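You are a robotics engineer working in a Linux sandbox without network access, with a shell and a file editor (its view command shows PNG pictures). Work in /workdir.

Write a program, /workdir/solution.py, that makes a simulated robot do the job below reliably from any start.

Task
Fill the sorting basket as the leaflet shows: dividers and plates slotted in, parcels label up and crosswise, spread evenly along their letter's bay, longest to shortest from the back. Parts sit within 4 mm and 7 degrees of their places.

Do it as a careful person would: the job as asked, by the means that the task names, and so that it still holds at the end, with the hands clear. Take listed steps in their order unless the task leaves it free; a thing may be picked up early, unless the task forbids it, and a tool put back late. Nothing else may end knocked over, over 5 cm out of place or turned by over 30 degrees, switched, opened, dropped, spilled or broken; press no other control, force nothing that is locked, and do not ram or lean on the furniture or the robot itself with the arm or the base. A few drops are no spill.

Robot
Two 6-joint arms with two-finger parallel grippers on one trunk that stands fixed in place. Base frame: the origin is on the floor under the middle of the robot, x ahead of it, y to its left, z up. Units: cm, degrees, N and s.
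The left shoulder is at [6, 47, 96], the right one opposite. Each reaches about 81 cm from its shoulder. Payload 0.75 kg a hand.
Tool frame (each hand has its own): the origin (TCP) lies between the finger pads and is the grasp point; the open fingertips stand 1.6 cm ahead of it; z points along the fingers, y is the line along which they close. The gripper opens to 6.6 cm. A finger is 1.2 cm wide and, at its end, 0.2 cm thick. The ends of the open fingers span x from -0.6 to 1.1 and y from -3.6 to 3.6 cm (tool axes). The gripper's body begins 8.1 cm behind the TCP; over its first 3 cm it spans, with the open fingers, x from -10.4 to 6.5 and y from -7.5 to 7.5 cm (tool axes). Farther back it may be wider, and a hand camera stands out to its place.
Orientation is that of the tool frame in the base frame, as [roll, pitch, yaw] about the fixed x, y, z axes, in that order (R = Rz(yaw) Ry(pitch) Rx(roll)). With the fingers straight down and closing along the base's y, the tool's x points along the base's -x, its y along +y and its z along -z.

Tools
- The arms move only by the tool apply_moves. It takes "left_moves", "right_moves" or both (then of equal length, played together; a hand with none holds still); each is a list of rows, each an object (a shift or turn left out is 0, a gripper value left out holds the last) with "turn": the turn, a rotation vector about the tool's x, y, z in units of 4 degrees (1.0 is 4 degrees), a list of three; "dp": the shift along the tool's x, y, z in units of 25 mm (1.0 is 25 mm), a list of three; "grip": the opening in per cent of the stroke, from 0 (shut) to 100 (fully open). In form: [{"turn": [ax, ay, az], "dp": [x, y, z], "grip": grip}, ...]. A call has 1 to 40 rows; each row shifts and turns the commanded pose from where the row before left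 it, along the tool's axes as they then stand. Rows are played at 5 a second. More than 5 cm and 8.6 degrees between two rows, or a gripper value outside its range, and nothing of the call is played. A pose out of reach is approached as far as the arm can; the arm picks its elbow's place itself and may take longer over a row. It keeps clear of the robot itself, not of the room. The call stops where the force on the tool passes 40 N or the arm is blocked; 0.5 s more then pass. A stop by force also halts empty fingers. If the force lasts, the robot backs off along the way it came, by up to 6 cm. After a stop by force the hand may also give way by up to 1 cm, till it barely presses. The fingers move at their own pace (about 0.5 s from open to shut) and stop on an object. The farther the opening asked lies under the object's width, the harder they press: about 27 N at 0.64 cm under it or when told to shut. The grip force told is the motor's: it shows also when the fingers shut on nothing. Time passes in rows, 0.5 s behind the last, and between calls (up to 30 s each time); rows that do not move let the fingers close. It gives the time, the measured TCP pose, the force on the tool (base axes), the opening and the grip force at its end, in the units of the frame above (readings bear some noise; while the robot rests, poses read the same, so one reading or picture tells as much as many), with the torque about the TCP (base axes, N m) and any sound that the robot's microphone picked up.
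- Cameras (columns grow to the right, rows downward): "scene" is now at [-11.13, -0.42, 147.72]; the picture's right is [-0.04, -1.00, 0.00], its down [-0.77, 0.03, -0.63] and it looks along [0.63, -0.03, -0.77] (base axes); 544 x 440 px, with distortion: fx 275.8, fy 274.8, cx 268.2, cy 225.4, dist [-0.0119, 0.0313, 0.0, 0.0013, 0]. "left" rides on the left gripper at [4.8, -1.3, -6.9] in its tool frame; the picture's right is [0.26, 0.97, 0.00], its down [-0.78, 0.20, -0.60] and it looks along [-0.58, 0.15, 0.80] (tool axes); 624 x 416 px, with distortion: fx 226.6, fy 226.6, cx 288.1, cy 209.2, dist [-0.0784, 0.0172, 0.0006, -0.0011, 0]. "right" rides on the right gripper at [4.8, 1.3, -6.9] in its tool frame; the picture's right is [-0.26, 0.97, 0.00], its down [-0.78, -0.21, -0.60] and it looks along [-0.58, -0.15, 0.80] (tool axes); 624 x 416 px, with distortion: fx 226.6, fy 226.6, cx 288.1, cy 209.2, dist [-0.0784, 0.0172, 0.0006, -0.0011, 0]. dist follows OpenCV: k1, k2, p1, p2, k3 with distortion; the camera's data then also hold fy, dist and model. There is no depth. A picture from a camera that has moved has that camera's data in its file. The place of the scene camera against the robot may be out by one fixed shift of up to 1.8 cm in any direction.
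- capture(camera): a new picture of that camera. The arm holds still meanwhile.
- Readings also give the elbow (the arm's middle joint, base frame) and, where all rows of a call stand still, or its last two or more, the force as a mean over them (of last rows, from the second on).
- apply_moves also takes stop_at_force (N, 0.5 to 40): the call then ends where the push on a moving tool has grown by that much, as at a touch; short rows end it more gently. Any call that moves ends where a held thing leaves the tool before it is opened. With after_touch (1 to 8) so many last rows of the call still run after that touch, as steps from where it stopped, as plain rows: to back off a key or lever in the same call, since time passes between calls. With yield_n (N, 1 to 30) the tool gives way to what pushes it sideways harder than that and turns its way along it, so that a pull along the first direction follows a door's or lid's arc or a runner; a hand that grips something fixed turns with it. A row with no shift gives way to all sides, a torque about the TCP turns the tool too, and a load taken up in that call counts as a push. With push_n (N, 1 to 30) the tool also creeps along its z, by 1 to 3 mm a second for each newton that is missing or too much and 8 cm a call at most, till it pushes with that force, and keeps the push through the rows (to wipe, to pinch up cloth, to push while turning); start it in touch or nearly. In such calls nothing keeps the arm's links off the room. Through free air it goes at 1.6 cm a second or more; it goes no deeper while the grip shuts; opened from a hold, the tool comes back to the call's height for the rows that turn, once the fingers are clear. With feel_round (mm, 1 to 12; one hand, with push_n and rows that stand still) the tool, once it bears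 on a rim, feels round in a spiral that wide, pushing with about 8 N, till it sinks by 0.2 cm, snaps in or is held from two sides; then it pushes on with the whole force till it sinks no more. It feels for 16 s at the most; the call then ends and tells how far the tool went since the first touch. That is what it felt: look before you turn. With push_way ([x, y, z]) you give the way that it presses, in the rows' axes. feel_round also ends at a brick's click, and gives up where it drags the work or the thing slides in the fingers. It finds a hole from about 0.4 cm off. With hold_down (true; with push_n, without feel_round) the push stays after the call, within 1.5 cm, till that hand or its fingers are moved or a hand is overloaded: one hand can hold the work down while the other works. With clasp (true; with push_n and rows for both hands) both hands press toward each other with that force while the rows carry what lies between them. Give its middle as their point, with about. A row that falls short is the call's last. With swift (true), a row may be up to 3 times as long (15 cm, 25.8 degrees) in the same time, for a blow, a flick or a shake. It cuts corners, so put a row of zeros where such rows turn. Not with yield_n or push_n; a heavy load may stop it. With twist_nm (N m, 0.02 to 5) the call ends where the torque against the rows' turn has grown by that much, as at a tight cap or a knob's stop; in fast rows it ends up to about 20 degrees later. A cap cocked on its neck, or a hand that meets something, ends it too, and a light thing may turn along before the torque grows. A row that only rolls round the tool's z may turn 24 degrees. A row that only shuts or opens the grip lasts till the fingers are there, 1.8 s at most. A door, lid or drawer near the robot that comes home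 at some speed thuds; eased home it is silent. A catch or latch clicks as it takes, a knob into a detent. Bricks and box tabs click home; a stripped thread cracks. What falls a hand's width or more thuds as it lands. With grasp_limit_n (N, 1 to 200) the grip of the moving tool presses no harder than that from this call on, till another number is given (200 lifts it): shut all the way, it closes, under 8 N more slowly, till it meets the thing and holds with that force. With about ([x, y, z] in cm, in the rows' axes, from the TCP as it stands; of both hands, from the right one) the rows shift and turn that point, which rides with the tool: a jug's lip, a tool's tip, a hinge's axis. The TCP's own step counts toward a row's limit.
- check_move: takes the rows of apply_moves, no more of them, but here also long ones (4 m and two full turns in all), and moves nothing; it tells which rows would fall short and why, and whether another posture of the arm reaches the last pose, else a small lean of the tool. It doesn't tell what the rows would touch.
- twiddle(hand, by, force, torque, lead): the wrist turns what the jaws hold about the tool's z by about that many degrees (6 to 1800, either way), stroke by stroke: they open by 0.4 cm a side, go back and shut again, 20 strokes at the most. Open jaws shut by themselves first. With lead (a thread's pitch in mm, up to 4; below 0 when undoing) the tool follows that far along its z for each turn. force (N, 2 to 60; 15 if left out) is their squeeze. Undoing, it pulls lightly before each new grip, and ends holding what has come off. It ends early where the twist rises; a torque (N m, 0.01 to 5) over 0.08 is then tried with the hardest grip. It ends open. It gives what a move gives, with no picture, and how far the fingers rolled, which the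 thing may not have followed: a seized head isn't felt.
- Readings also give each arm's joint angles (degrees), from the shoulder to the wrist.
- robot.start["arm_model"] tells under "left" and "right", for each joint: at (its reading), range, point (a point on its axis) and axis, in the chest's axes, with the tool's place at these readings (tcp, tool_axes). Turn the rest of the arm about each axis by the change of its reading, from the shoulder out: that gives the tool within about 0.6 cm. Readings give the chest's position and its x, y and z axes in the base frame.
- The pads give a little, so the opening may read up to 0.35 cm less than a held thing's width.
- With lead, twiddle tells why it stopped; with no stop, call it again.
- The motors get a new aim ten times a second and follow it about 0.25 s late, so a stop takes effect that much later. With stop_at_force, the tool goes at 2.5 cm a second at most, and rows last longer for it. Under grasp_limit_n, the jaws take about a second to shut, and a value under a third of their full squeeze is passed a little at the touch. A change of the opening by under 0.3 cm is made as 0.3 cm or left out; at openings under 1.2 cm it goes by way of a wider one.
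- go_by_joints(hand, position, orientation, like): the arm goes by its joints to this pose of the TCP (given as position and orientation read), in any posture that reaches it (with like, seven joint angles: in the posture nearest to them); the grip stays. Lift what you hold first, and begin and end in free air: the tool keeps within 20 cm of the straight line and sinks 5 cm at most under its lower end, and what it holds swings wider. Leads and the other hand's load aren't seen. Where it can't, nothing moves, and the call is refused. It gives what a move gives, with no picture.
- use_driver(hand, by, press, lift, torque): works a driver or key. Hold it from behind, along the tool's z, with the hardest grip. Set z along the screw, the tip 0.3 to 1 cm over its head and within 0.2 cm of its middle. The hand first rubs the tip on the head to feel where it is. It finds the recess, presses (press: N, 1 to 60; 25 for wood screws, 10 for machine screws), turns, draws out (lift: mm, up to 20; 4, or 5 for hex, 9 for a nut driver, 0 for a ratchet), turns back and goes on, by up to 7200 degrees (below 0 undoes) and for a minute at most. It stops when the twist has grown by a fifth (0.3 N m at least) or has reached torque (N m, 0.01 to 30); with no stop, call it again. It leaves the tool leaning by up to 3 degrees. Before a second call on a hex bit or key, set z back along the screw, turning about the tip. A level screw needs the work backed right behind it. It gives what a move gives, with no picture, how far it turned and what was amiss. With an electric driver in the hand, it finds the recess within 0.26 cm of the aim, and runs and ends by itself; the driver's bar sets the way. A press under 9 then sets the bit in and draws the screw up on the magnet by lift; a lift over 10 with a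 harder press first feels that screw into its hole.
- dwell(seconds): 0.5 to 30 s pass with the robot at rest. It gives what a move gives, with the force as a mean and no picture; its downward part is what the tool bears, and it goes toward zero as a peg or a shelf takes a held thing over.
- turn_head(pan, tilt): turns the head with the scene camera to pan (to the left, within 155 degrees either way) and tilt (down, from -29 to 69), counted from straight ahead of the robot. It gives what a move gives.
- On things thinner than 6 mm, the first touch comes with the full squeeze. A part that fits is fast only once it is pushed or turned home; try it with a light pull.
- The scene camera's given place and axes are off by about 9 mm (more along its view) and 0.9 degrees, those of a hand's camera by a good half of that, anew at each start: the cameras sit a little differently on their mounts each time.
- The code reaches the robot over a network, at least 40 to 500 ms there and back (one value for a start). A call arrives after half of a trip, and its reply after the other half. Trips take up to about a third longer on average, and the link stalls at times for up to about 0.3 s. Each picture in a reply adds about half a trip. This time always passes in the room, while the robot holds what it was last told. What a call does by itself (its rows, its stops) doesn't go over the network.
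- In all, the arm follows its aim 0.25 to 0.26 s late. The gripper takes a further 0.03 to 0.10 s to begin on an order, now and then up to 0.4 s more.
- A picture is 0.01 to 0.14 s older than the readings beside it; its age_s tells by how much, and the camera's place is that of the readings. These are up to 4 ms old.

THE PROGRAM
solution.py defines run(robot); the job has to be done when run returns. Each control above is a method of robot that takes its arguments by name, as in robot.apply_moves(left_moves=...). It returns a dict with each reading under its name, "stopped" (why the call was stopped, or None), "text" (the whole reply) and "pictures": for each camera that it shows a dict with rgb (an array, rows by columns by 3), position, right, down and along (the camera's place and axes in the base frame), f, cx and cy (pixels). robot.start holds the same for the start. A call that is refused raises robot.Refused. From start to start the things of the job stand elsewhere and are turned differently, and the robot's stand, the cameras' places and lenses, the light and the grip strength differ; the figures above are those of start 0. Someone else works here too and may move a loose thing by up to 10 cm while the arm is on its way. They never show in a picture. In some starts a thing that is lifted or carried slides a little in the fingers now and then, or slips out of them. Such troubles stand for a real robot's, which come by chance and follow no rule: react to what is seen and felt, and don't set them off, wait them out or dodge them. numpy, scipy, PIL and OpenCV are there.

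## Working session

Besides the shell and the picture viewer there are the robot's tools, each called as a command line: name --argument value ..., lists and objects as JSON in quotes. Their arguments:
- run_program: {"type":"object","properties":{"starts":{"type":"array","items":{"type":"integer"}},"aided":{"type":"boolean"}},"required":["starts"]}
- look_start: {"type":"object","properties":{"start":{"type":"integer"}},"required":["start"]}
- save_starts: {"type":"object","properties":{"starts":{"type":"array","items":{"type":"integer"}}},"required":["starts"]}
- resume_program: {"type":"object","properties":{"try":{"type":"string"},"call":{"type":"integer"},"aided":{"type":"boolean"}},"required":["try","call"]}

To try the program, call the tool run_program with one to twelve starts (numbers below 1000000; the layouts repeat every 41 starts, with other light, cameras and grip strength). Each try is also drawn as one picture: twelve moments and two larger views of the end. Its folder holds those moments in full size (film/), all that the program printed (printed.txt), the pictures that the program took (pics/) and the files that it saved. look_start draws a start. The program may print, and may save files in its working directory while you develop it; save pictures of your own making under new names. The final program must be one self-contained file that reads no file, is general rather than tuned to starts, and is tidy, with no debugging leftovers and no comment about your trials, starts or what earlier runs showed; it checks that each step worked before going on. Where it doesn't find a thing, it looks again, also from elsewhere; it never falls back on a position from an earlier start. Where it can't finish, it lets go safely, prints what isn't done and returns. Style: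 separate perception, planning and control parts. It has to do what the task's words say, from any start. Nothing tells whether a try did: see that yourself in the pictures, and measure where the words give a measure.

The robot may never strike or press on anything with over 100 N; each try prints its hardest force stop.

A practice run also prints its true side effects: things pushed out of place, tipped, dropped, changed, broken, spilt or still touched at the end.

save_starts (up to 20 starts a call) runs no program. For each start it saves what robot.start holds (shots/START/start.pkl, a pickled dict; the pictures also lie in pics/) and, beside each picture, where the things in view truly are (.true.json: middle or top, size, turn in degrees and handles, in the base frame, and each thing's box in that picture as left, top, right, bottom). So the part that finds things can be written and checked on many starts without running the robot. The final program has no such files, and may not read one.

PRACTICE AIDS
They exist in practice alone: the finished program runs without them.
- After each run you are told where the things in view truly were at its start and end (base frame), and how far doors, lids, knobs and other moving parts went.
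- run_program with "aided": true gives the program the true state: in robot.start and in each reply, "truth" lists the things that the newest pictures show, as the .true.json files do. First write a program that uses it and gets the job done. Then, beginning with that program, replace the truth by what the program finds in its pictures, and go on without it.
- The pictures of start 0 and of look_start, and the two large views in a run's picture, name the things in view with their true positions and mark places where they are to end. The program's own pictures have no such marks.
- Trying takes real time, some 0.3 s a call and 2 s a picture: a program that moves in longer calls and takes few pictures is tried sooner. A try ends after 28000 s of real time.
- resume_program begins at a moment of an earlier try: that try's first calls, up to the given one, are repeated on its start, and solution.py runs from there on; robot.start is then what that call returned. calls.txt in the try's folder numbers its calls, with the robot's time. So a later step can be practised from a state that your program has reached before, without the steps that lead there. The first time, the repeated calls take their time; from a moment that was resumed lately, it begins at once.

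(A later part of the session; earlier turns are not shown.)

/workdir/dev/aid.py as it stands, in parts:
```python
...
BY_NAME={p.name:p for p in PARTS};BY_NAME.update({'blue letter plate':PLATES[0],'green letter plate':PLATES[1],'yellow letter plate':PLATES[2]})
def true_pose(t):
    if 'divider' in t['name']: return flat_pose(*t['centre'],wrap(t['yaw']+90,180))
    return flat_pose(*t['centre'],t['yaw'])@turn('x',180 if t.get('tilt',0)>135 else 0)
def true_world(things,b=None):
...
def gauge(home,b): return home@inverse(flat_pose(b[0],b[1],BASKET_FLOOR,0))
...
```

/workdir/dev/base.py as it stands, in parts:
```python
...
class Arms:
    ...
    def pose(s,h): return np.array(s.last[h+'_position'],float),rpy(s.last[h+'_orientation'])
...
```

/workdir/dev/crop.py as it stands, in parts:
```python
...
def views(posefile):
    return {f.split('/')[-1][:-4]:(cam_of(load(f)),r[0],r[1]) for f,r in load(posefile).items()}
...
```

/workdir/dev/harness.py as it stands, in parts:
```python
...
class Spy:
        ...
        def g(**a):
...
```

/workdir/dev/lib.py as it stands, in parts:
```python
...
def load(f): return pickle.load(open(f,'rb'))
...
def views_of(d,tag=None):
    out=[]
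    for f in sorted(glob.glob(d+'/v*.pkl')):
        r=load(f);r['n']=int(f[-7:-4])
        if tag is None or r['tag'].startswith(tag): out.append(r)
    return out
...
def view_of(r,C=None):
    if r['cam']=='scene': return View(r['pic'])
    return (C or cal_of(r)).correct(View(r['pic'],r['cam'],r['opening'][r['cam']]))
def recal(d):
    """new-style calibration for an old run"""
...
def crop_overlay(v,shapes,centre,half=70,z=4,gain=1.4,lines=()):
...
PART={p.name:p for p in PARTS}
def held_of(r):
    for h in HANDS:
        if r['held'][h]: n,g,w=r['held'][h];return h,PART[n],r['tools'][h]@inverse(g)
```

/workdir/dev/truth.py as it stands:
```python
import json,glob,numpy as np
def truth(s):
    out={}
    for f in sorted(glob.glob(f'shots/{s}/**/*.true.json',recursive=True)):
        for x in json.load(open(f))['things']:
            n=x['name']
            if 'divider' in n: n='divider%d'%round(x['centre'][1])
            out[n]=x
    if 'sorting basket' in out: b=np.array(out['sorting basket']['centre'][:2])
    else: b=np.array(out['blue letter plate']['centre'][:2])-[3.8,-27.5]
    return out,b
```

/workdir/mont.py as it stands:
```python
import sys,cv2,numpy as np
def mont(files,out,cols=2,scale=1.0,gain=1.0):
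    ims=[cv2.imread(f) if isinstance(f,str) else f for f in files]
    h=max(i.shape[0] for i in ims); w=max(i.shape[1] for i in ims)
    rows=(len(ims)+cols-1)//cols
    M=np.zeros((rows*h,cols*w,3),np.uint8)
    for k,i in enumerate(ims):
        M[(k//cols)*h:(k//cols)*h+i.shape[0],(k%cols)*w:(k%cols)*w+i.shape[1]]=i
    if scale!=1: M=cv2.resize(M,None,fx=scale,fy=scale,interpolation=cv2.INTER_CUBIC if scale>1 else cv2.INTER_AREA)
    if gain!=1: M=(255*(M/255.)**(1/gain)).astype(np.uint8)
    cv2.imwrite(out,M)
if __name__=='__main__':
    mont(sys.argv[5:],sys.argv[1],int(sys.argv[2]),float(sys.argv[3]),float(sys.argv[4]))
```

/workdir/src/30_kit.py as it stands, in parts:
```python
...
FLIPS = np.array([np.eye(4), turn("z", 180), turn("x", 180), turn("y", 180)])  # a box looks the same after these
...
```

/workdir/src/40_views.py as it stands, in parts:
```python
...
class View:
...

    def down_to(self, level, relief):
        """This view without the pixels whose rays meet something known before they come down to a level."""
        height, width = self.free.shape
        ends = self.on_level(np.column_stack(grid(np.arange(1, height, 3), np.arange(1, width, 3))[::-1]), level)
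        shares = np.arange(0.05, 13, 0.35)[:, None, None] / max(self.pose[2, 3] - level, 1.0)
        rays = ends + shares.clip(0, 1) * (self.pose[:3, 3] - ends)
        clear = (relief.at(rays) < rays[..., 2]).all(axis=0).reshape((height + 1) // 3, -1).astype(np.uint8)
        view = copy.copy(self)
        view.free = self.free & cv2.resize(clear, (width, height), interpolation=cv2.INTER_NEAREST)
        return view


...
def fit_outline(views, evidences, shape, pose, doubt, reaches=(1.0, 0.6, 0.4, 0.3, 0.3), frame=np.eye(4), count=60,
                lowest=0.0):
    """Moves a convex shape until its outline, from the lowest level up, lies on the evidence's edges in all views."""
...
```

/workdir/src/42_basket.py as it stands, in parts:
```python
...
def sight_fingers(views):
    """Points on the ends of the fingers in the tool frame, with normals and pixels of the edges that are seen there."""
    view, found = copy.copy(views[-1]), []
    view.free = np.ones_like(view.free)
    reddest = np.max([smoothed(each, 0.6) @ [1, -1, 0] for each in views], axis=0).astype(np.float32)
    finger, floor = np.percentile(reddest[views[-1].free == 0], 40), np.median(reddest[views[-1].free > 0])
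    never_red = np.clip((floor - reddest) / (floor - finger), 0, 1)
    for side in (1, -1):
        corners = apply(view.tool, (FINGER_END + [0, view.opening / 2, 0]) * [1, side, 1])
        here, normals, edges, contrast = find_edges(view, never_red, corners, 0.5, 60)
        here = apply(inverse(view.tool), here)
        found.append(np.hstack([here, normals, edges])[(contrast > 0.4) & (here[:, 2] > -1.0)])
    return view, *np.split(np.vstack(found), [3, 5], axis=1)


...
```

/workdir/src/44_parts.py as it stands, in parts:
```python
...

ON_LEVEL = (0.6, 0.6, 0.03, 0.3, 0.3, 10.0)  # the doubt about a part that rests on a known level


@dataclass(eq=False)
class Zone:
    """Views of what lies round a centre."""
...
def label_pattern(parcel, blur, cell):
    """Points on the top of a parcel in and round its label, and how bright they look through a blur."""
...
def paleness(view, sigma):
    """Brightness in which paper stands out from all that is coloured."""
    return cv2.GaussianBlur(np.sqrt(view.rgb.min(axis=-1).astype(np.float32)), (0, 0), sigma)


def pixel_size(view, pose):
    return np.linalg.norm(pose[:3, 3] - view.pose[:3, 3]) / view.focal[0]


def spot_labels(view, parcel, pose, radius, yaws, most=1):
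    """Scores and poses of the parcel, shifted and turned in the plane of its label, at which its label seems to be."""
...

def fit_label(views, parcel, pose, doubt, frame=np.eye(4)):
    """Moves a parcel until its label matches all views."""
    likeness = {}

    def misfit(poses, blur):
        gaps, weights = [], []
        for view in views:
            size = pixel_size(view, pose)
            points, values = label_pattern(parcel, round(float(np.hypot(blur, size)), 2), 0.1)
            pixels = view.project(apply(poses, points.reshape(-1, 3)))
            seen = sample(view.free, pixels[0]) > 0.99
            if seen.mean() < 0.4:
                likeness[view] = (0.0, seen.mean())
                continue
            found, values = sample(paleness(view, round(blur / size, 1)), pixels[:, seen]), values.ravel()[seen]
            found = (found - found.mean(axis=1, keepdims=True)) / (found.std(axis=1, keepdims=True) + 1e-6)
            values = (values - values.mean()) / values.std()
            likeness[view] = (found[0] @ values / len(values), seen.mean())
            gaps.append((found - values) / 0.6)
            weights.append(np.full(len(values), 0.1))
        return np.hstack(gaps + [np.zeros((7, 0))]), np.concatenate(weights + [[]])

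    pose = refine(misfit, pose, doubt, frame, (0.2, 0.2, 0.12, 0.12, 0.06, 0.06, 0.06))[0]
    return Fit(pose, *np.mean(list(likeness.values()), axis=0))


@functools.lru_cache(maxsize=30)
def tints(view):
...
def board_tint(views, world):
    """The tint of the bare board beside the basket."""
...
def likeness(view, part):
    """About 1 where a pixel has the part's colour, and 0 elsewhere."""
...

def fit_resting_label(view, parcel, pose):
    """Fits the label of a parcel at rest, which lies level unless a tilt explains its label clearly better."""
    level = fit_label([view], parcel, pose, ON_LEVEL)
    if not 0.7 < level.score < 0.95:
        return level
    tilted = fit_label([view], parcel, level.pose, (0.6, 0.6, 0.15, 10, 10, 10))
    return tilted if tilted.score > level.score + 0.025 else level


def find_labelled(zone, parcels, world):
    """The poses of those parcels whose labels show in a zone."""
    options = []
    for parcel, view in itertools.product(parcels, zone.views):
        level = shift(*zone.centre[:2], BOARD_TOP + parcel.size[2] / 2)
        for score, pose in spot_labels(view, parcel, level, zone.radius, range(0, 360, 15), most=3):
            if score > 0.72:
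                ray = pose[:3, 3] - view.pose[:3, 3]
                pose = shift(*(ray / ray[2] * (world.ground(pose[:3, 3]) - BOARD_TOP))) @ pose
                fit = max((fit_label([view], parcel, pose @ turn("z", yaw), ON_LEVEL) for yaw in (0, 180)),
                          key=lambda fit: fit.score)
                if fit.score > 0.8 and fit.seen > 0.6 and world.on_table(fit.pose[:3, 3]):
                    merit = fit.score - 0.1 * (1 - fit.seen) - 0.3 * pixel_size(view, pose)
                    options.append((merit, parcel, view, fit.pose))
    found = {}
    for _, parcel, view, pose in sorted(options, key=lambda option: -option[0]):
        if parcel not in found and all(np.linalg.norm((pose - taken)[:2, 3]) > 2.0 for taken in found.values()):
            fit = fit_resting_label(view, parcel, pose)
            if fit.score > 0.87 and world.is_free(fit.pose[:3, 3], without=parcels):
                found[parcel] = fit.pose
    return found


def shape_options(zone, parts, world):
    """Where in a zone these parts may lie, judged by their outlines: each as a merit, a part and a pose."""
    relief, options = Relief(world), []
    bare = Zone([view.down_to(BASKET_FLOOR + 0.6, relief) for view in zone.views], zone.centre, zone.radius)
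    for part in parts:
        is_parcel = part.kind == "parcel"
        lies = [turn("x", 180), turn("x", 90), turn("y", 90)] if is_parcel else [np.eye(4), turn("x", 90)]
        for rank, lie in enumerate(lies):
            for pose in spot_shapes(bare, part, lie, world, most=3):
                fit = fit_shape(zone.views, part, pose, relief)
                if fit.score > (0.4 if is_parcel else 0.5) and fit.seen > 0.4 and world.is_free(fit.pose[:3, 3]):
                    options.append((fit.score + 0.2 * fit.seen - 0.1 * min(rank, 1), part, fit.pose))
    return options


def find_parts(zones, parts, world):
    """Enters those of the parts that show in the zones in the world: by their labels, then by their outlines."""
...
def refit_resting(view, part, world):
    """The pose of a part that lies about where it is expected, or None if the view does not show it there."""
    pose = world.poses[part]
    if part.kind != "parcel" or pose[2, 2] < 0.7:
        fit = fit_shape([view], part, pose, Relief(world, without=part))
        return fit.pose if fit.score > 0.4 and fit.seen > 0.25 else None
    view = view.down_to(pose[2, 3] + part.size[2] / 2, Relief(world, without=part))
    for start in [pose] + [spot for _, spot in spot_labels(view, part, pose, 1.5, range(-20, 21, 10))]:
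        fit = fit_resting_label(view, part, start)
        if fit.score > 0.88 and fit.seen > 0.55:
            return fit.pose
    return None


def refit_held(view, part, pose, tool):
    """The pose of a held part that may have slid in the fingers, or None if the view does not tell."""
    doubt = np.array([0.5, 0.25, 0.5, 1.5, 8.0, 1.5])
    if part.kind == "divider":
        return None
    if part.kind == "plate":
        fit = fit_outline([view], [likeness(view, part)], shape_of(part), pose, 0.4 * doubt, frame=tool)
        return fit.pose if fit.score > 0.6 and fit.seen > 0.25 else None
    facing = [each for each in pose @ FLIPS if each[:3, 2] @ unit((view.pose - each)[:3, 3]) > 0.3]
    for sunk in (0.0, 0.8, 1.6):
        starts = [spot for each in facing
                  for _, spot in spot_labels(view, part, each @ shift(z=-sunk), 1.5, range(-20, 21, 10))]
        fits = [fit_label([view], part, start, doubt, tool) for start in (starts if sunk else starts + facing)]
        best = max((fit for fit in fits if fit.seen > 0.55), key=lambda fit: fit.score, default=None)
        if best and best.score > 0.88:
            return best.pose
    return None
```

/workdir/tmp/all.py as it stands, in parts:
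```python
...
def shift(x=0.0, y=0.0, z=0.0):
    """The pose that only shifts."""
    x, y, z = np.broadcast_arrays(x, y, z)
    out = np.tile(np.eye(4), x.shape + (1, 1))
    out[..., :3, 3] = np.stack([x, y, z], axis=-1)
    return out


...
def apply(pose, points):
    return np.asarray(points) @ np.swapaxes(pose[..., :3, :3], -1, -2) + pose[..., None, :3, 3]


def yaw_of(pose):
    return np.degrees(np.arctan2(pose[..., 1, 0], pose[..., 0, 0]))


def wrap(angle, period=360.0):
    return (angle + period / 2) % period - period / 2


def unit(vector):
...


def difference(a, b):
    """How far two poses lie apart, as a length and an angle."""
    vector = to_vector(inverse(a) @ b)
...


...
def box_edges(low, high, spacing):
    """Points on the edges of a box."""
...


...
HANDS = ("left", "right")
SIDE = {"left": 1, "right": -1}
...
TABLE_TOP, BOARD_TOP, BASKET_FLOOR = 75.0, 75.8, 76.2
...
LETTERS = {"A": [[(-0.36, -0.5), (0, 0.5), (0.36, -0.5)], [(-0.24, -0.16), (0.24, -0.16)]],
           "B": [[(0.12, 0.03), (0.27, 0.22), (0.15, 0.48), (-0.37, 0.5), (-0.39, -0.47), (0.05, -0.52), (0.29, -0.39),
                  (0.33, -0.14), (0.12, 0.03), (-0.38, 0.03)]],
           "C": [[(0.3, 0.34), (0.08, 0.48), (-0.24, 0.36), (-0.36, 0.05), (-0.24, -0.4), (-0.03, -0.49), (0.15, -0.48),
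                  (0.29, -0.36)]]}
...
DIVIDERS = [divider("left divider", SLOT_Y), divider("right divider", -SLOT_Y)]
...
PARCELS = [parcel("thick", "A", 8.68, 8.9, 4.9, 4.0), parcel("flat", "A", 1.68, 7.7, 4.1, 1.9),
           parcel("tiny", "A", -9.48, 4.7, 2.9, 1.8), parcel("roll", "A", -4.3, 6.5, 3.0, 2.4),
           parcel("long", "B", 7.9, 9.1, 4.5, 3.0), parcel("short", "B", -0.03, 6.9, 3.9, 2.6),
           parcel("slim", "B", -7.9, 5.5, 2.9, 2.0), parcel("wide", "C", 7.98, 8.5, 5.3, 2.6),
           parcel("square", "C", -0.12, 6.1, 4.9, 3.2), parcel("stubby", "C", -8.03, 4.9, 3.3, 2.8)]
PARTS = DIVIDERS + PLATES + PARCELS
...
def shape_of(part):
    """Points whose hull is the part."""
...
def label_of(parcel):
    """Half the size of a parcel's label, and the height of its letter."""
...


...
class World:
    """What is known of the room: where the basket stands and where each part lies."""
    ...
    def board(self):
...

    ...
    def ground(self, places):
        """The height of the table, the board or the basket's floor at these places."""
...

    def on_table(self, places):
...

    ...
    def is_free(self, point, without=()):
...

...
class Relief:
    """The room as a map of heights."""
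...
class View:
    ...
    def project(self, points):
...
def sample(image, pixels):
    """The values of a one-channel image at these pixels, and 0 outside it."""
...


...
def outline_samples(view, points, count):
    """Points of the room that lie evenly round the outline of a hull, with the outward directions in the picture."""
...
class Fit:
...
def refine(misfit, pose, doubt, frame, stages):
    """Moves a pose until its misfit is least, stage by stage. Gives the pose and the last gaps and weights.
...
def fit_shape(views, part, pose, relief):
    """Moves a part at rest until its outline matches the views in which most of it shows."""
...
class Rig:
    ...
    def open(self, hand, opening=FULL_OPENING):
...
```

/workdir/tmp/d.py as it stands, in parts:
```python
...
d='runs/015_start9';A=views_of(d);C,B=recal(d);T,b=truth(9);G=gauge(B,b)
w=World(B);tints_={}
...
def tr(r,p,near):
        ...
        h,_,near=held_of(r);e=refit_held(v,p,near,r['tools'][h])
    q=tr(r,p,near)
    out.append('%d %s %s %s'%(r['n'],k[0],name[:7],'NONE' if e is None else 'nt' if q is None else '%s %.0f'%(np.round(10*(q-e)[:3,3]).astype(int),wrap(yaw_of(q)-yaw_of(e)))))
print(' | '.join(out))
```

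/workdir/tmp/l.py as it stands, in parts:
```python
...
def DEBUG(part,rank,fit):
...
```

View /workdir/tmp/m.png

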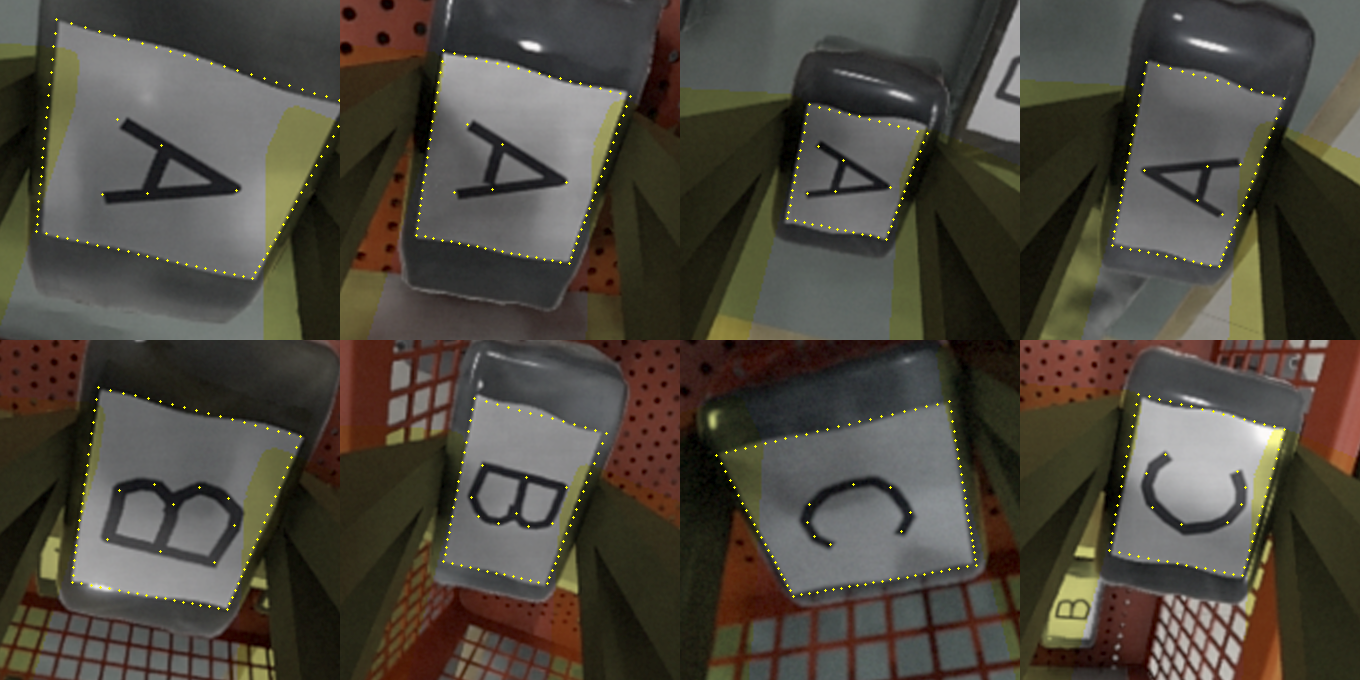

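```bash
cd /workdir && python3 - <<'E'
s=open('src/44_parts.py').read()
a=s.index('def fit_resting_label(');b=s.index('def find_labelled(')
s=s[:a]+'''def fit_level_label(view, parcel, pose, doubt=ON_LEVEL, loose=(0.6, 0.6, 0.15, 10, 10, 10), frame=np.eye(4)):
    """Fits a label within the doubt, unless the looser doubt lets it tilt and so explains it clearly better."""
    level = fit_label([view], parcel, pose, doubt, frame)
    if not 0.5 < level.score < 0.93:
        return level
    tilted = fit_label([view], parcel, level.pose, loose, frame)
    return tilted if tilted.score > level.score + 0.03 else level


'''+s[b:]
s=s.replace("fit_resting_label(","fit_level_label(")
a=s.index('def refit_held(')
s=s[:a]+'''def refit_held(view, part, pose, tool):
    """The pose of a held part that may have slid in the fingers, or None if the view does not tell."""
    doubt, loose = np.array([0.5, 0.25, 0.5, 0.3, 0.3, 1.0]), (0.5, 0.25, 0.5, 1.0, 10.0, 1.0)
    if part.kind == "divider":
        return None
    if part.kind == "plate":
        fit = fit_outline([view], [likeness(view, part)], shape_of(part), pose, 0.4 * np.array(loose), frame=tool)
        return fit.pose if fit.score > 0.6 and fit.seen > 0.25 else None
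    if np.allclose(view.tool, tool):
        view = view.unmasked()
    facing = [each for each in pose @ FLIPS if each[:3, 2] @ unit((view.pose - each)[:3, 3]) > 0.3]
    fits = []
    for sunk in (0.0, 0.8, 1.6):
        starts = [spot for each in facing
                  for _, spot in spot_labels(view, part, each @ shift(z=-sunk), 1.5, range(-20, 21, 10))]
        fits += [fit_level_label(view, part, start, doubt, loose, tool) for start in starts + (not sunk) * facing]
        fits = [fit for fit in fits if fit.seen > 0.55 and fit.score > 0.72]
        if any(fit.score > 0.8 for fit in fits):
            break
    best = max(fits, key=lambda fit: fit.score + 0.01 * fit.pose[:3, 0] @ pose[:3, 0], default=None)
    DEBUG(fits, best)
    return best and best.pose
'''
open('src/44_parts.py','w').write(s)
s=open('src/40_views.py').read()
s=s.replace('''    def down_to(self''','''    def unmasked(self):
        view = copy.copy(self)
        view.free = np.ones_like(self.free)
        return view

    def down_to(self''')
open('src/40_views.py','w').write(s)
s=open('src/42_basket.py').read()
s=s.replace('''    view, found = copy.copy(views[-1]), []
    view.free = np.ones_like(view.free)
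''','''    view, found = views[-1].unmasked(), []
''')
open('src/42_basket.py','w').write(s)
s=open('tmp/d.py').read()
s=s.replace("out=[]","out=[];N=['']\ndef DEBUG(fits,best): N[0]=' s%.2f/%.2f t%.0f'%(best.score,max([f.score for f in fits if f.pose[:3,0]@best.pose[:3,0]<0]+[0]),np.degrees(np.arccos(min(1,abs(best.pose[:3,2]@near[:3,2]))))) if best else ''").replace("    q=tr(r,p,near)\n","    q=tr(r,p,near)\n    if k=='grip' and p.kind!='parcel': continue\n").replace("wrap(yaw_of(q)-yaw_of(e)))))","wrap(yaw_of(q)-yaw_of(e))))+N[0]);N[0]=''")
open('tmp/d.py','w').write(s)
E
python3 tmp/d.py confirm,result > tmp/o1.txt 2>&1 & python3 tmp/d.py grip,offer > tmp/o2.txt 2>&1; wait; cat tmp/o1.txt tmp/o2.txt | sed 's/  */ /g; s/\[ /[/g'
```

```text
19 c left di [0 -1 0] -0 | 27 r left di [3 1 0] -0 | 28 c right d NONE | 34 r right d [1 0 0] -0 | 35 c plate B [-1 1 0] -0 | 41 r plate B [-1 0 3] -0 | 42 c plate B [-3 0 2] 1 | 48 r plate B [-2 -1 2] 1 | 49 c plate C [-1 1 0] -1 | 55 r plate C [0 -1 3] -0 | 56 c thick p [0 0 0] 1 | 62 r thick p [0 1 0] 2 | 63 c flat pa [-2 -1 0] 0 | 71 r flat pa [1 1 -1] -0 | 72 c tiny pa [1 -1 0] -1 | 78 r tiny pa [-1 1 0] -2 | 79 c roll pa [1 0 0] 0 | 85 r roll pa [1 0 0] -0 | 86 c short p [1 0 0] -1 | 92 r short p [1 0 0] -1 | 93 c slim pa [1 -1 0] 0 | 99 r slim pa [0 1 0] 0 | 100 c wide pa [-1 0 0] 1 | 106 r wide pa [0 0 0] 2 | 107 c square [0 0 0] 1 | 115 r square [0 0 0] 1 | 116 c stubby [0 -1 0] -1 | 122 r stubby [1 -1 0] -1 | 123 c stubby [1 -1 0] -1 | 129 r stubby [0 0 0] -1
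22 o left di NONE | 23 o left di NONE | 58 g thick p [1 0 -1] 2 s0.87/0.00 t0 | 59 g thick p [-1 1 0] 1 s0.93/0.75 t0 | 60 g thick p [-1 1 -1] 1 s0.90/0.73 t0 | 61 g thick p [-1 0 0] 2 s0.91/0.73 t0 | 65 g flat pa NONE | 66 o flat pa [1 1 0] -0 s0.98/0.87 t0 | 67 o flat pa NONE | 68 g flat pa [-1 1 1] 1 s0.92/0.78 t0 | 69 g flat pa [-1 1 1] 0 s0.82/0.00 t0 | 70 g flat pa [-1 1 1] 0 s0.81/0.00 t0 | 74 g tiny pa [1 -2 2] 0 s0.85/0.84 t0 | 75 g tiny pa [-1 0 0] 0 s0.89/0.73 t0 | 76 g tiny pa [0 2 1] 0 s0.86/0.00 t0 | 77 g tiny pa [0 1 1] -1 s0.85/0.00 t0 | 81 g roll pa [1 -1 0] -0 s0.76/0.00 t0 | 82 g roll pa [1 -1 0] 0 s0.84/0.00 t0 | 83 g roll pa [2 -4 1] 0 s0.82/0.73 t12 | 84 g roll pa [2 -5 0] -0 s0.83/0.78 t15 | 88 g short p [1 -2 1] -0 s0.90/0.73 t0 | 89 g short p [0 0 0] -1 s0.80/0.77 t0 | 90 g short p [1 -1 0] -0 s0.86/0.78 t0 | 91 g short p [1 -1 0] -1 s0.85/0.78 t0 | 95 g slim pa NONE | 96 g slim pa [-1 1 -1] 0 s0.85/0.77 t0 | 97 g slim pa [0 0 -1] -0 s0.82/0.77 t0 | 98 g slim pa [0 0 -2] -0 s0.81/0.77 t0 | 102 g wide pa [-1 0 0] 1 s0.93/0.88 t0 | 103 g wide pa [0 0 1] 1 s0.92/0.87 t0 | 104 g wide pa [0 0 1] 2 s0.92/0.88 t0 | 105 g wide pa [1 1 1] 1 s0.90/0.83 t0 | 109 g square NONE | 110 o square [-2 2 0] 0 s0.93/0.85 t0 | 111 o square NONE | 112 g square [-1 0 0] 0 s0.91/0.78 t0 | 113 g square [0 1 0] 0 s0.88/0.76 t0 | 114 g square [0 0 -1] -0 s0.87/0.74 t0 | 118 g stubby [0 -1 0] 1 s0.92/0.80 t0 | 119 g stubby [1 -2 0] 1 s0.81/0.00 t0 | 120 g stubby [2 -2 0] 0 s0.81/0.00 t0 | 121 g stubby [1 -2 0] 0 s0.81/0.00 t0 | 125 g stubby [0 -1 1] 0 s0.90/0.81 t0 | 126 g stubby [0 1 -1] -0 s0.82/0.00 t0 | 127 g stubby [-1 1 -2] 0 s0.78/0.00 t0 | 128 g stubby [0 1 -2] -0 s0.78/0.00 t0
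```

```bash
cd /workdir && python3 - <<'E'
s=open('src/44_parts.py').read()
a=s.index('def fit_label(');b=s.index('@functools.lru_cache(maxsize=30)')
s=s[:a]+'''def detail(pictures, seen, sigma=WIDE):
    """What is left of a stack of pictures without shade and gloss, at the pixels that are seen."""
    def nearby(values):
        return ndimage.gaussian_filter(values * seen, (0, sigma, sigma), mode="constant", truncate=2.5)

    share = nearby(np.ones_like(pictures[:1])) + 1e-6
    fine = pictures - nearby(pictures) / share
    energy = nearby(fine ** 2) / share
    fine = (fine / np.sqrt(energy + EPS * energy[:, seen].mean(axis=1)[:, None, None] + 1e-6))[:, seen]
    return (fine - fine.mean(axis=1, keepdims=True)) / (fine.std(axis=1, keepdims=True) + 1e-6)


def fit_label(view, parcel, pose, doubt, frame=np.eye(4)):
    """Moves a parcel until its label matches the view."""
    size, fit = pixel_size(view, pose), Fit(pose, 0.0, 0.0)

    def misfit(poses, blur):
        points, values = label_pattern(parcel, round(float(np.hypot(blur, size)), 2), 0.1)
        pixels = view.project(apply(poses[:, None], points))
        seen = sample(view.free, pixels[0]) > 0.99
        fit.score, fit.seen = 0.0, seen.mean()
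        if fit.seen < 0.4:
            return np.zeros((len(poses), 0)), np.zeros(0)
        found, values = detail(sample(paleness(view, round(blur / size, 1)), pixels), seen), detail(values[None], seen)
        fit.score = np.mean(found[0] * values[0])
        return (found - values) / 0.6, np.full(seen.sum(), 0.1)

    fit.pose = refine(misfit, pose, doubt, frame, (0.2, 0.2, 0.14, 0.14, 0.1, 0.1, 0.1))[0]
    return fit


'''+s[b:]
s=s.replace("fit_label([view], ","fit_label(view, ")
s=s.replace("ON_LEVEL = (","import os\nWIDE,EPS=map(float,os.environ.get('P','5,0.5').split(','))\nON_LEVEL = (")
open('src/44_parts.py','w').write(s)
E
cat > tmp/e.py <<'E'
exec(open('/workdir/dev/lib.py').read())
import os
if not os.path.exists('tmp/cases.pkl'):
    cases=[]
    for d,s in [('runs/015_start9',9)]+[('runs/014_start%d'%s,s) for s in (0,9,12)]:
        A=views_of(d);C,B=recal(d);T,b=truth(s);G=gauge(B,b)
        for r in A:
            if r['cam']=='scene' or r['tag'][:3] not in('gri','off','sur'): continue
            v=view_of(r,C)
            if r['tag'][:3]=='sur':
                for t in r['truth']:
                    p=BY_NAME.get(t['name'])
                    if p in PARCELS and not t.get('tilt') and np.linalg.norm(v.pose[:3,3]-t['centre'])<30: cases.append(('s',v,p.name,G@true_pose(t),None,None))
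            elif held_of(r) and held_of(r)[1] in PARCELS:
                h,p,pose=held_of(r);t=[t for t in r['truth'] if t['name']==p.name]
                if t and pose[:3,2]@unit((v.pose-pose)[:3,3])>.3: cases.append(('h',v.unmasked() if h==v.hand else v,p.name,pose,r['tools'][h],(G@true_pose(t[0]))[:3,3]))
    pickle.dump(cases,open('tmp/cases.pkl','wb'))
R={k:[] for k in 'true flip gain tilt err lerr st sw sf se'.split()}
for n,(k,v,name,pose,tool,q) in enumerate(load('tmp/cases.pkl')):
    p=PART[name]
    if k=='h':
        D=(.5,.25,.5,.3,.3,1);f=fit_label(v,p,pose,D,tool);g=fit_label(v,p,f.pose,(.5,.25,.5,1,10,1),tool)
        R['true'].append(f.score);R['flip'].append(f.score-fit_label(v,p,f.pose@FLIPS[1],D,tool).score);R['gain'].append(g.score-f.score);R['tilt'].append(difference(f.pose,g.pose)[1]);R['err'].append(np.linalg.norm(f.pose[:2,3]-q[:2]));R['lerr'].append(np.linalg.norm(g.pose[:2,3]-q[:2]))
    elif n%2:
        f=fit_label(v,p,pose,ON_LEVEL)
        if f.seen<.8: continue
        def at(o):
            top=(f.pose@shift(z=p.size[2]/2))[:3,3];ray=top-v.pose[:3,3]
            return shift(*(ray/ray[2]*(o.size[2]-p.size[2])))@f.pose@shift(z=(p.size[2]-o.size[2])/2)
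        R['st'].append(f.score);R['sf'].append(f.score-fit_label(v,p,f.pose@FLIPS[1],ON_LEVEL).score);R['se'].append(np.linalg.norm((f.pose-pose)[:2,3]))
        R['sw'].append(f.score-max(fit_label(v,o,at(o),ON_LEVEL).score for o in PARCELS if o is not p and o.letter==p.letter))
print(os.environ.get('P'),' '.join('%s %s'%(k,np.round(np.percentile(x,(0,10,50,100)),2)) for k,x in R.items()))
E
P=5,0.5 python3 tmp/e.py; for P in 3,0.5 5,0.15; do P=$P python3 tmp/e.py & done; wait;  for P in 8,0.3 30,10; do P=$P python3 tmp/e.py & done; wait
```

```text
5,0.5 true [0.91 0.92 0.94 0.98] flip [0.06 0.08 0.13 0.25] gain [-0.   -0.    0.    0.01] tilt [0.27 0.36 1.14 4.08] err [0.02 0.06 0.16 0.28] lerr [0.01 0.03 0.16 0.29] st [0.91 0.92 0.95 0.97] sw [0.05 0.11 0.52 1.09] sf [0.05 0.07 0.12 0.22] se [0.01 0.04 0.09 0.32]
3,0.5 true [0.89 0.91 0.93 0.97] flip [0.08 0.09 0.17 0.27] gain [-0.   -0.    0.    0.01] tilt [0.37 0.46 1.32 4.55] err [0.03 0.06 0.15 0.26] lerr [0.01 0.03 0.14 0.24] st [0.87 0.89 0.92 0.96] sw [0.07 0.14 0.51 1.09] sf [0.08 0.08 0.18 0.25] se [0.01 0.04 0.09 0.32]
5,0.15 true [0.91 0.92 0.95 0.98] flip [0.06 0.08 0.13 0.25] gain [-0.   -0.    0.    0.01] tilt [0.32 0.45 1.11 4.32] err [0.02 0.06 0.16 0.28] lerr [0.01 0.04 0.15 0.28] st [0.91 0.92 0.95 0.97] sw [0.04 0.1  0.53 1.1 ] sf [0.06 0.08 0.13 0.23] se [0.01 0.04 0.09 0.32]
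8,0.3 true [0.88 0.91 0.94 0.98] flip [0.03 0.06 0.11 0.19] gain [-0.   -0.    0.    0.01] tilt [0.22 0.36 0.7  2.83] err [0.01 0.06 0.17 0.32] lerr [0.01 0.05 0.16 0.39] st [0.93 0.93 0.96 0.98] sw [0.04 0.09 0.45 0.98] sf [0.04 0.06 0.09 0.16] se [0.01 0.05 0.1  0.32]
30,10 true [0.63 0.82 0.87 0.99] flip [-0.04  0.02  0.07  0.13] gain [-0.02  0.    0.    0.05] tilt [ 0.32  0.49  1.33 12.21] err [0.03 0.05 0.15 0.38] lerr [0.03 0.07 0.19 0.52] st [0.91 0.93 0.96 0.98] sw [0.05 0.09 0.37 0.68] sf [0.03 0.03 0.05 0.08] se [0.01 0.05 0.11 0.33]
```

```bash
cd /workdir && python3 - <<'E'
s=open('src/44_parts.py').read()
s=s.replace("import os\nWIDE,EPS=map(float,os.environ.get('P','5,0.5').split(','))\n","")
s=s.replace("def detail(pictures, seen, sigma=WIDE):","def detail(pictures, seen, sigma=5.0):").replace("EPS * energy","0.3 * energy")
s=s.replace("# the doubt about a part that rests on a known level\n","# the doubt about a part that rests on a known level\nAT_A_SLANT = (0.6, 0.6, 0.15, 10.0, 10.0, 10.0)\nLABEL_MATCH = 0.86  # the least score of a label that is recognised\n")
a=s.index('def fit_level_label(');b=s.index('def shape_options(')
s=s[:a]+'''def fit_level_label(view, parcel, pose, doubt=ON_LEVEL, loose=AT_A_SLANT, frame=np.eye(4)):
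    """Fits a label within the doubt, unless the looser doubt lets it tilt and so explains it clearly better."""
    level = fit_label(view, parcel, pose, doubt, frame)
    if not 0.35 < level.score < 0.93:
        return level
    tilted = fit_label(view, parcel, level.pose, loose, frame)
    return tilted if tilted.score > level.score + 0.02 else level


def find_labelled(zone, parcels, world):
    """The poses of those parcels whose labels show in a zone. Level ones are picked out first."""
    spots, found = [], {}
    for parcel, view in itertools.product(parcels, zone.views):
        level = shift(*zone.centre[:2], BOARD_TOP + parcel.size[2] / 2)
        for score, pose in spot_labels(view, parcel, level, zone.radius, range(0, 360, 15), most=3):
            ray = pose[:3, 3] - view.pose[:3, 3]
            pose = shift(*(ray / ray[2] * (world.ground(pose[:3, 3]) - BOARD_TOP))) @ pose
            if score > 0.68 and world.on_table(pose[:3, 3]) and world.is_free(pose[:3, 3], without=parcels):
                spots += [(parcel, view, each) for each in pose @ FLIPS[:2]]

    def is_open(parcel, pose):
        return parcel not in found and all(np.linalg.norm((pose - taken)[:2, 3]) > 2.0 for taken in found.values())

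    for doubt, least in ((ON_LEVEL, LABEL_MATCH + 0.03), (AT_A_SLANT, LABEL_MATCH)):
        fits = [(parcel, view, fit_label(view, parcel, pose, doubt)) for parcel, view, pose in spots
                if is_open(parcel, pose)]
        options = [(fit.score - 0.1 * (1 - fit.seen) - 0.3 * pixel_size(view, fit.pose), parcel, fit.pose)
                   for parcel, view, fit in fits if fit.score > least and fit.seen > 0.6]
        for _, parcel, pose in sorted(options, key=lambda option: -option[0]):
            if is_open(parcel, pose):
                found[parcel] = pose
    return found


'''+s[b:]
s=s.replace("if fit.score > 0.88 and fit.seen > 0.55:\n            return fit.pose","if fit.score > LABEL_MATCH and fit.seen > 0.55:\n            return fit.pose")
a=s.index('def refit_held(')
s=s[:a]+'''def refit_held(view, part, pose, tool):
    """The pose of a held part that may have slid in the fingers, or None if the view does not tell."""
    doubt, loose = (0.5, 0.25, 0.5, 0.3, 0.3, 1.0), np.array([0.5, 0.25, 0.5, 1.0, 10.0, 1.0])
    if part.kind == "divider":
        return None
    if part.kind == "plate":
        fit = fit_outline([view], [likeness(view, part)], shape_of(part), pose, 0.4 * loose, frame=tool)
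        return fit.pose if fit.score > 0.6 and fit.seen > 0.25 else None
    if np.allclose(view.tool, tool):
        view = view.unmasked()
    facing = [each for each in pose @ FLIPS if faces(each, view)]
    for sunk in (None, 0.0, 0.8, 1.6):
        starts = facing if sunk is None else [
            spot for each in facing
            for _, spot in spot_labels(view, part, each @ shift(z=-sunk), 1.5, range(-20, 21, 10))]
        fits = [fit_level_label(view, part, start, doubt, loose, tool) for start in starts]
        fits = [fit for fit in fits if fit.seen > 0.55 and fit.score > LABEL_MATCH + 0.04 * (sunk is None)]
        if fits:
            return max(fits, key=lambda fit: fit.score + 0.005 * fit.pose[:3, 0] @ pose[:3, 0]).pose
    return None


def faces(pose, view):
    """Whether the top of a part is turned toward a camera."""
    return pose[:3, 2] @ unit((view.pose - pose)[:3, 3]) > 0.35
'''
open('src/44_parts.py','w').write(s)
E
cat > tmp/l.py <<'E'
exec(open('/workdir/dev/lib.py').read())
for s in map(int,sys.argv[1].split(',')):
    d='runs/014_start%d'%s;C,B=recal(d);T,b=truth(s);G=gauge(B,b)
    tw={p:G@q for p,q in true_world(T.values(),b).poses.items()};w=World(B)
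    V=[view_of(r,C) for r in views_of(d,'survey')];t0=time.time();Z=[]
    for h in HANDS:
        vs=[v for v in V if v.hand==h];tint=board_tint(vs,w)
        for v in vs: v.board_tint=tint
        Z.append(Zone(vs,(w.board@shift(0,34*SIDE[h]))[:3,3],26))
    find_parts(Z,PARTS,w)
    print(s,'%.0f s'%(time.time()-t0),end='')
    for p in PARTS:
        if p not in w.poses: print('  MISSING',p.name,end='');continue
        if p not in tw: continue
        q=tw[p] if p.kind!='divider' else min((tw[x] for x in DIVIDERS),key=lambda q:np.linalg.norm((q-w.poses[p])[:3,3]))
        e=np.linalg.norm((q-w.poses[p])[:2,3]);a=wrap(yaw_of(q)-yaw_of(w.poses[p]),360 if p.kind!='divider' and q[2,2]>0 else 180)
        if e>.3 or abs(a)>3 or abs(q[2,2]-w.poses[p][2,2])>.01: print('  %s %.2f %.0f %.2f;'%(p.name[:7],e,a,w.poses[p][2,2]),end='')
    print()
E
python3 tmp/l.py 0,4 > tmp/o1.txt 2>&1 &  python3 tmp/l.py 9,12 > tmp/o2.txt 2>&1; wait; cat tmp/o1.txt tmp/o2.txt;  python3 tmp/d.py grip,offer,confirm,result 2>&1 | tr '|' '\n' | grep NONE | tr '\n' ';'
```

```text
0 40 s  thick p 0.33 2 1.00;
4 40 s
9 35 s  flat pa 67.42 -12 0.95;
12 43 s
 22 o left di NONE ; 23 o left di NONE ; 28 c right d NONE ; 65 g flat pa NONE ; 67 o flat pa NONE ; 95 g slim pa NONE ; 109 g square  NONE ; 111 o square  NONE ;
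```

```bash
cd /workdir && cat > tmp/c.py <<'E'
exec(open('/workdir/dev/lib.py').read())
s=9;d='runs/014_start%d'%s;C,B=recal(d);T,b=truth(s);G=gauge(B,b);w=World(B)
V=[view_of(r,C) for r in views_of(d,'survey') if r['cam']=='left']
F=find_labelled(Zone(V,(w.board@shift(0,34))[:3,3],26),PARCELS,w);p=PART['flat parcel'];ims=[]
def crop(v,p,pose,half=85):
    hf,L=label_of(p);pts=np.vstack([box_edges(np.r_[-hf,0],np.r_[hf,0],.2)]+[np.c_[np.array(s)*L,np.zeros(len(s))] for s in LETTERS[p.letter]])+[0,0,p.size[2]/2]
    return crop_overlay(v,[],(pose@shift(z=p.size[2]/2))[:3,3],half=half,z=2,lines=[(apply(pose,pts),(0,255,255))])
print({q.name[:4]:np.round(F[q][:3,3],1).tolist() for q in F})
fits=[fit_label(v,p,F[p],AT_A_SLANT) for v in V];k=np.argmax([f.score for f in fits]);print([(round(f.score,2),round(f.seen,2)) for f in fits]);ims.append(crop(V[k],p,F[p]))
d='runs/015_start9';C,B=recal(d);A={r['n']:r for r in views_of(d)}
r=A[95];v=view_of(r,C);h,p,pose=held_of(r);f=fit_label(v.unmasked(),p,pose,(0.5, 0.25, 0.5, 0.3, 0.3, 1.0),v.tool);print(f.score);ims.append(crop(v,p,f.pose))
r=A[28];v=view_of(r,C);p=PART['right divider'];w=World(B);v.board_tint=board_tint([v],w);w.poses={PART[n]:q for n,q in r['poses'].items()};w.stands=r['stands']
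f=fit_shape([v],p,w.poses[p],Relief(w,p));print(f.score,f.seen)
im=v.rgb[...,::-1].copy();cv2.polylines(im,[np.round(v.project(outline_samples(v,apply(f.pose,shape_of(p)),120)[0])).astype(np.int32)],True,(0,255,255));ims+=[im[:340,130:470],np.dstack([np.uint8(255*likeness(v,p))]*3)[:340,130:470]]
cv2.imwrite('tmp/m.png',np.hstack(ims))
E
python3 tmp/c.py
```

```text
{'thic': [53.8, 43.1, 77.8], 'stub': [65.8, 32.2, 77.2], 'shor': [53.9, 32.4, 77.1], 'roll': [36.2, 32.2, 77.0], 'tiny': [59.4, 34.1, 76.7], 'slim': [44.6, 47.6, 76.8], 'flat': [56.2, 44.1, 76.8]}
[(np.float32(0.88), np.float64(0.89)), (np.float32(0.45), np.float64(1.0)), (np.float32(0.2), np.float64(1.0)), (np.float32(0.34), np.float64(0.89)), (0.0, np.float64(0.4)), (np.float32(0.19), np.float64(1.0))]
0.9088764
0.7364557367314607 0.21951219512195122
```

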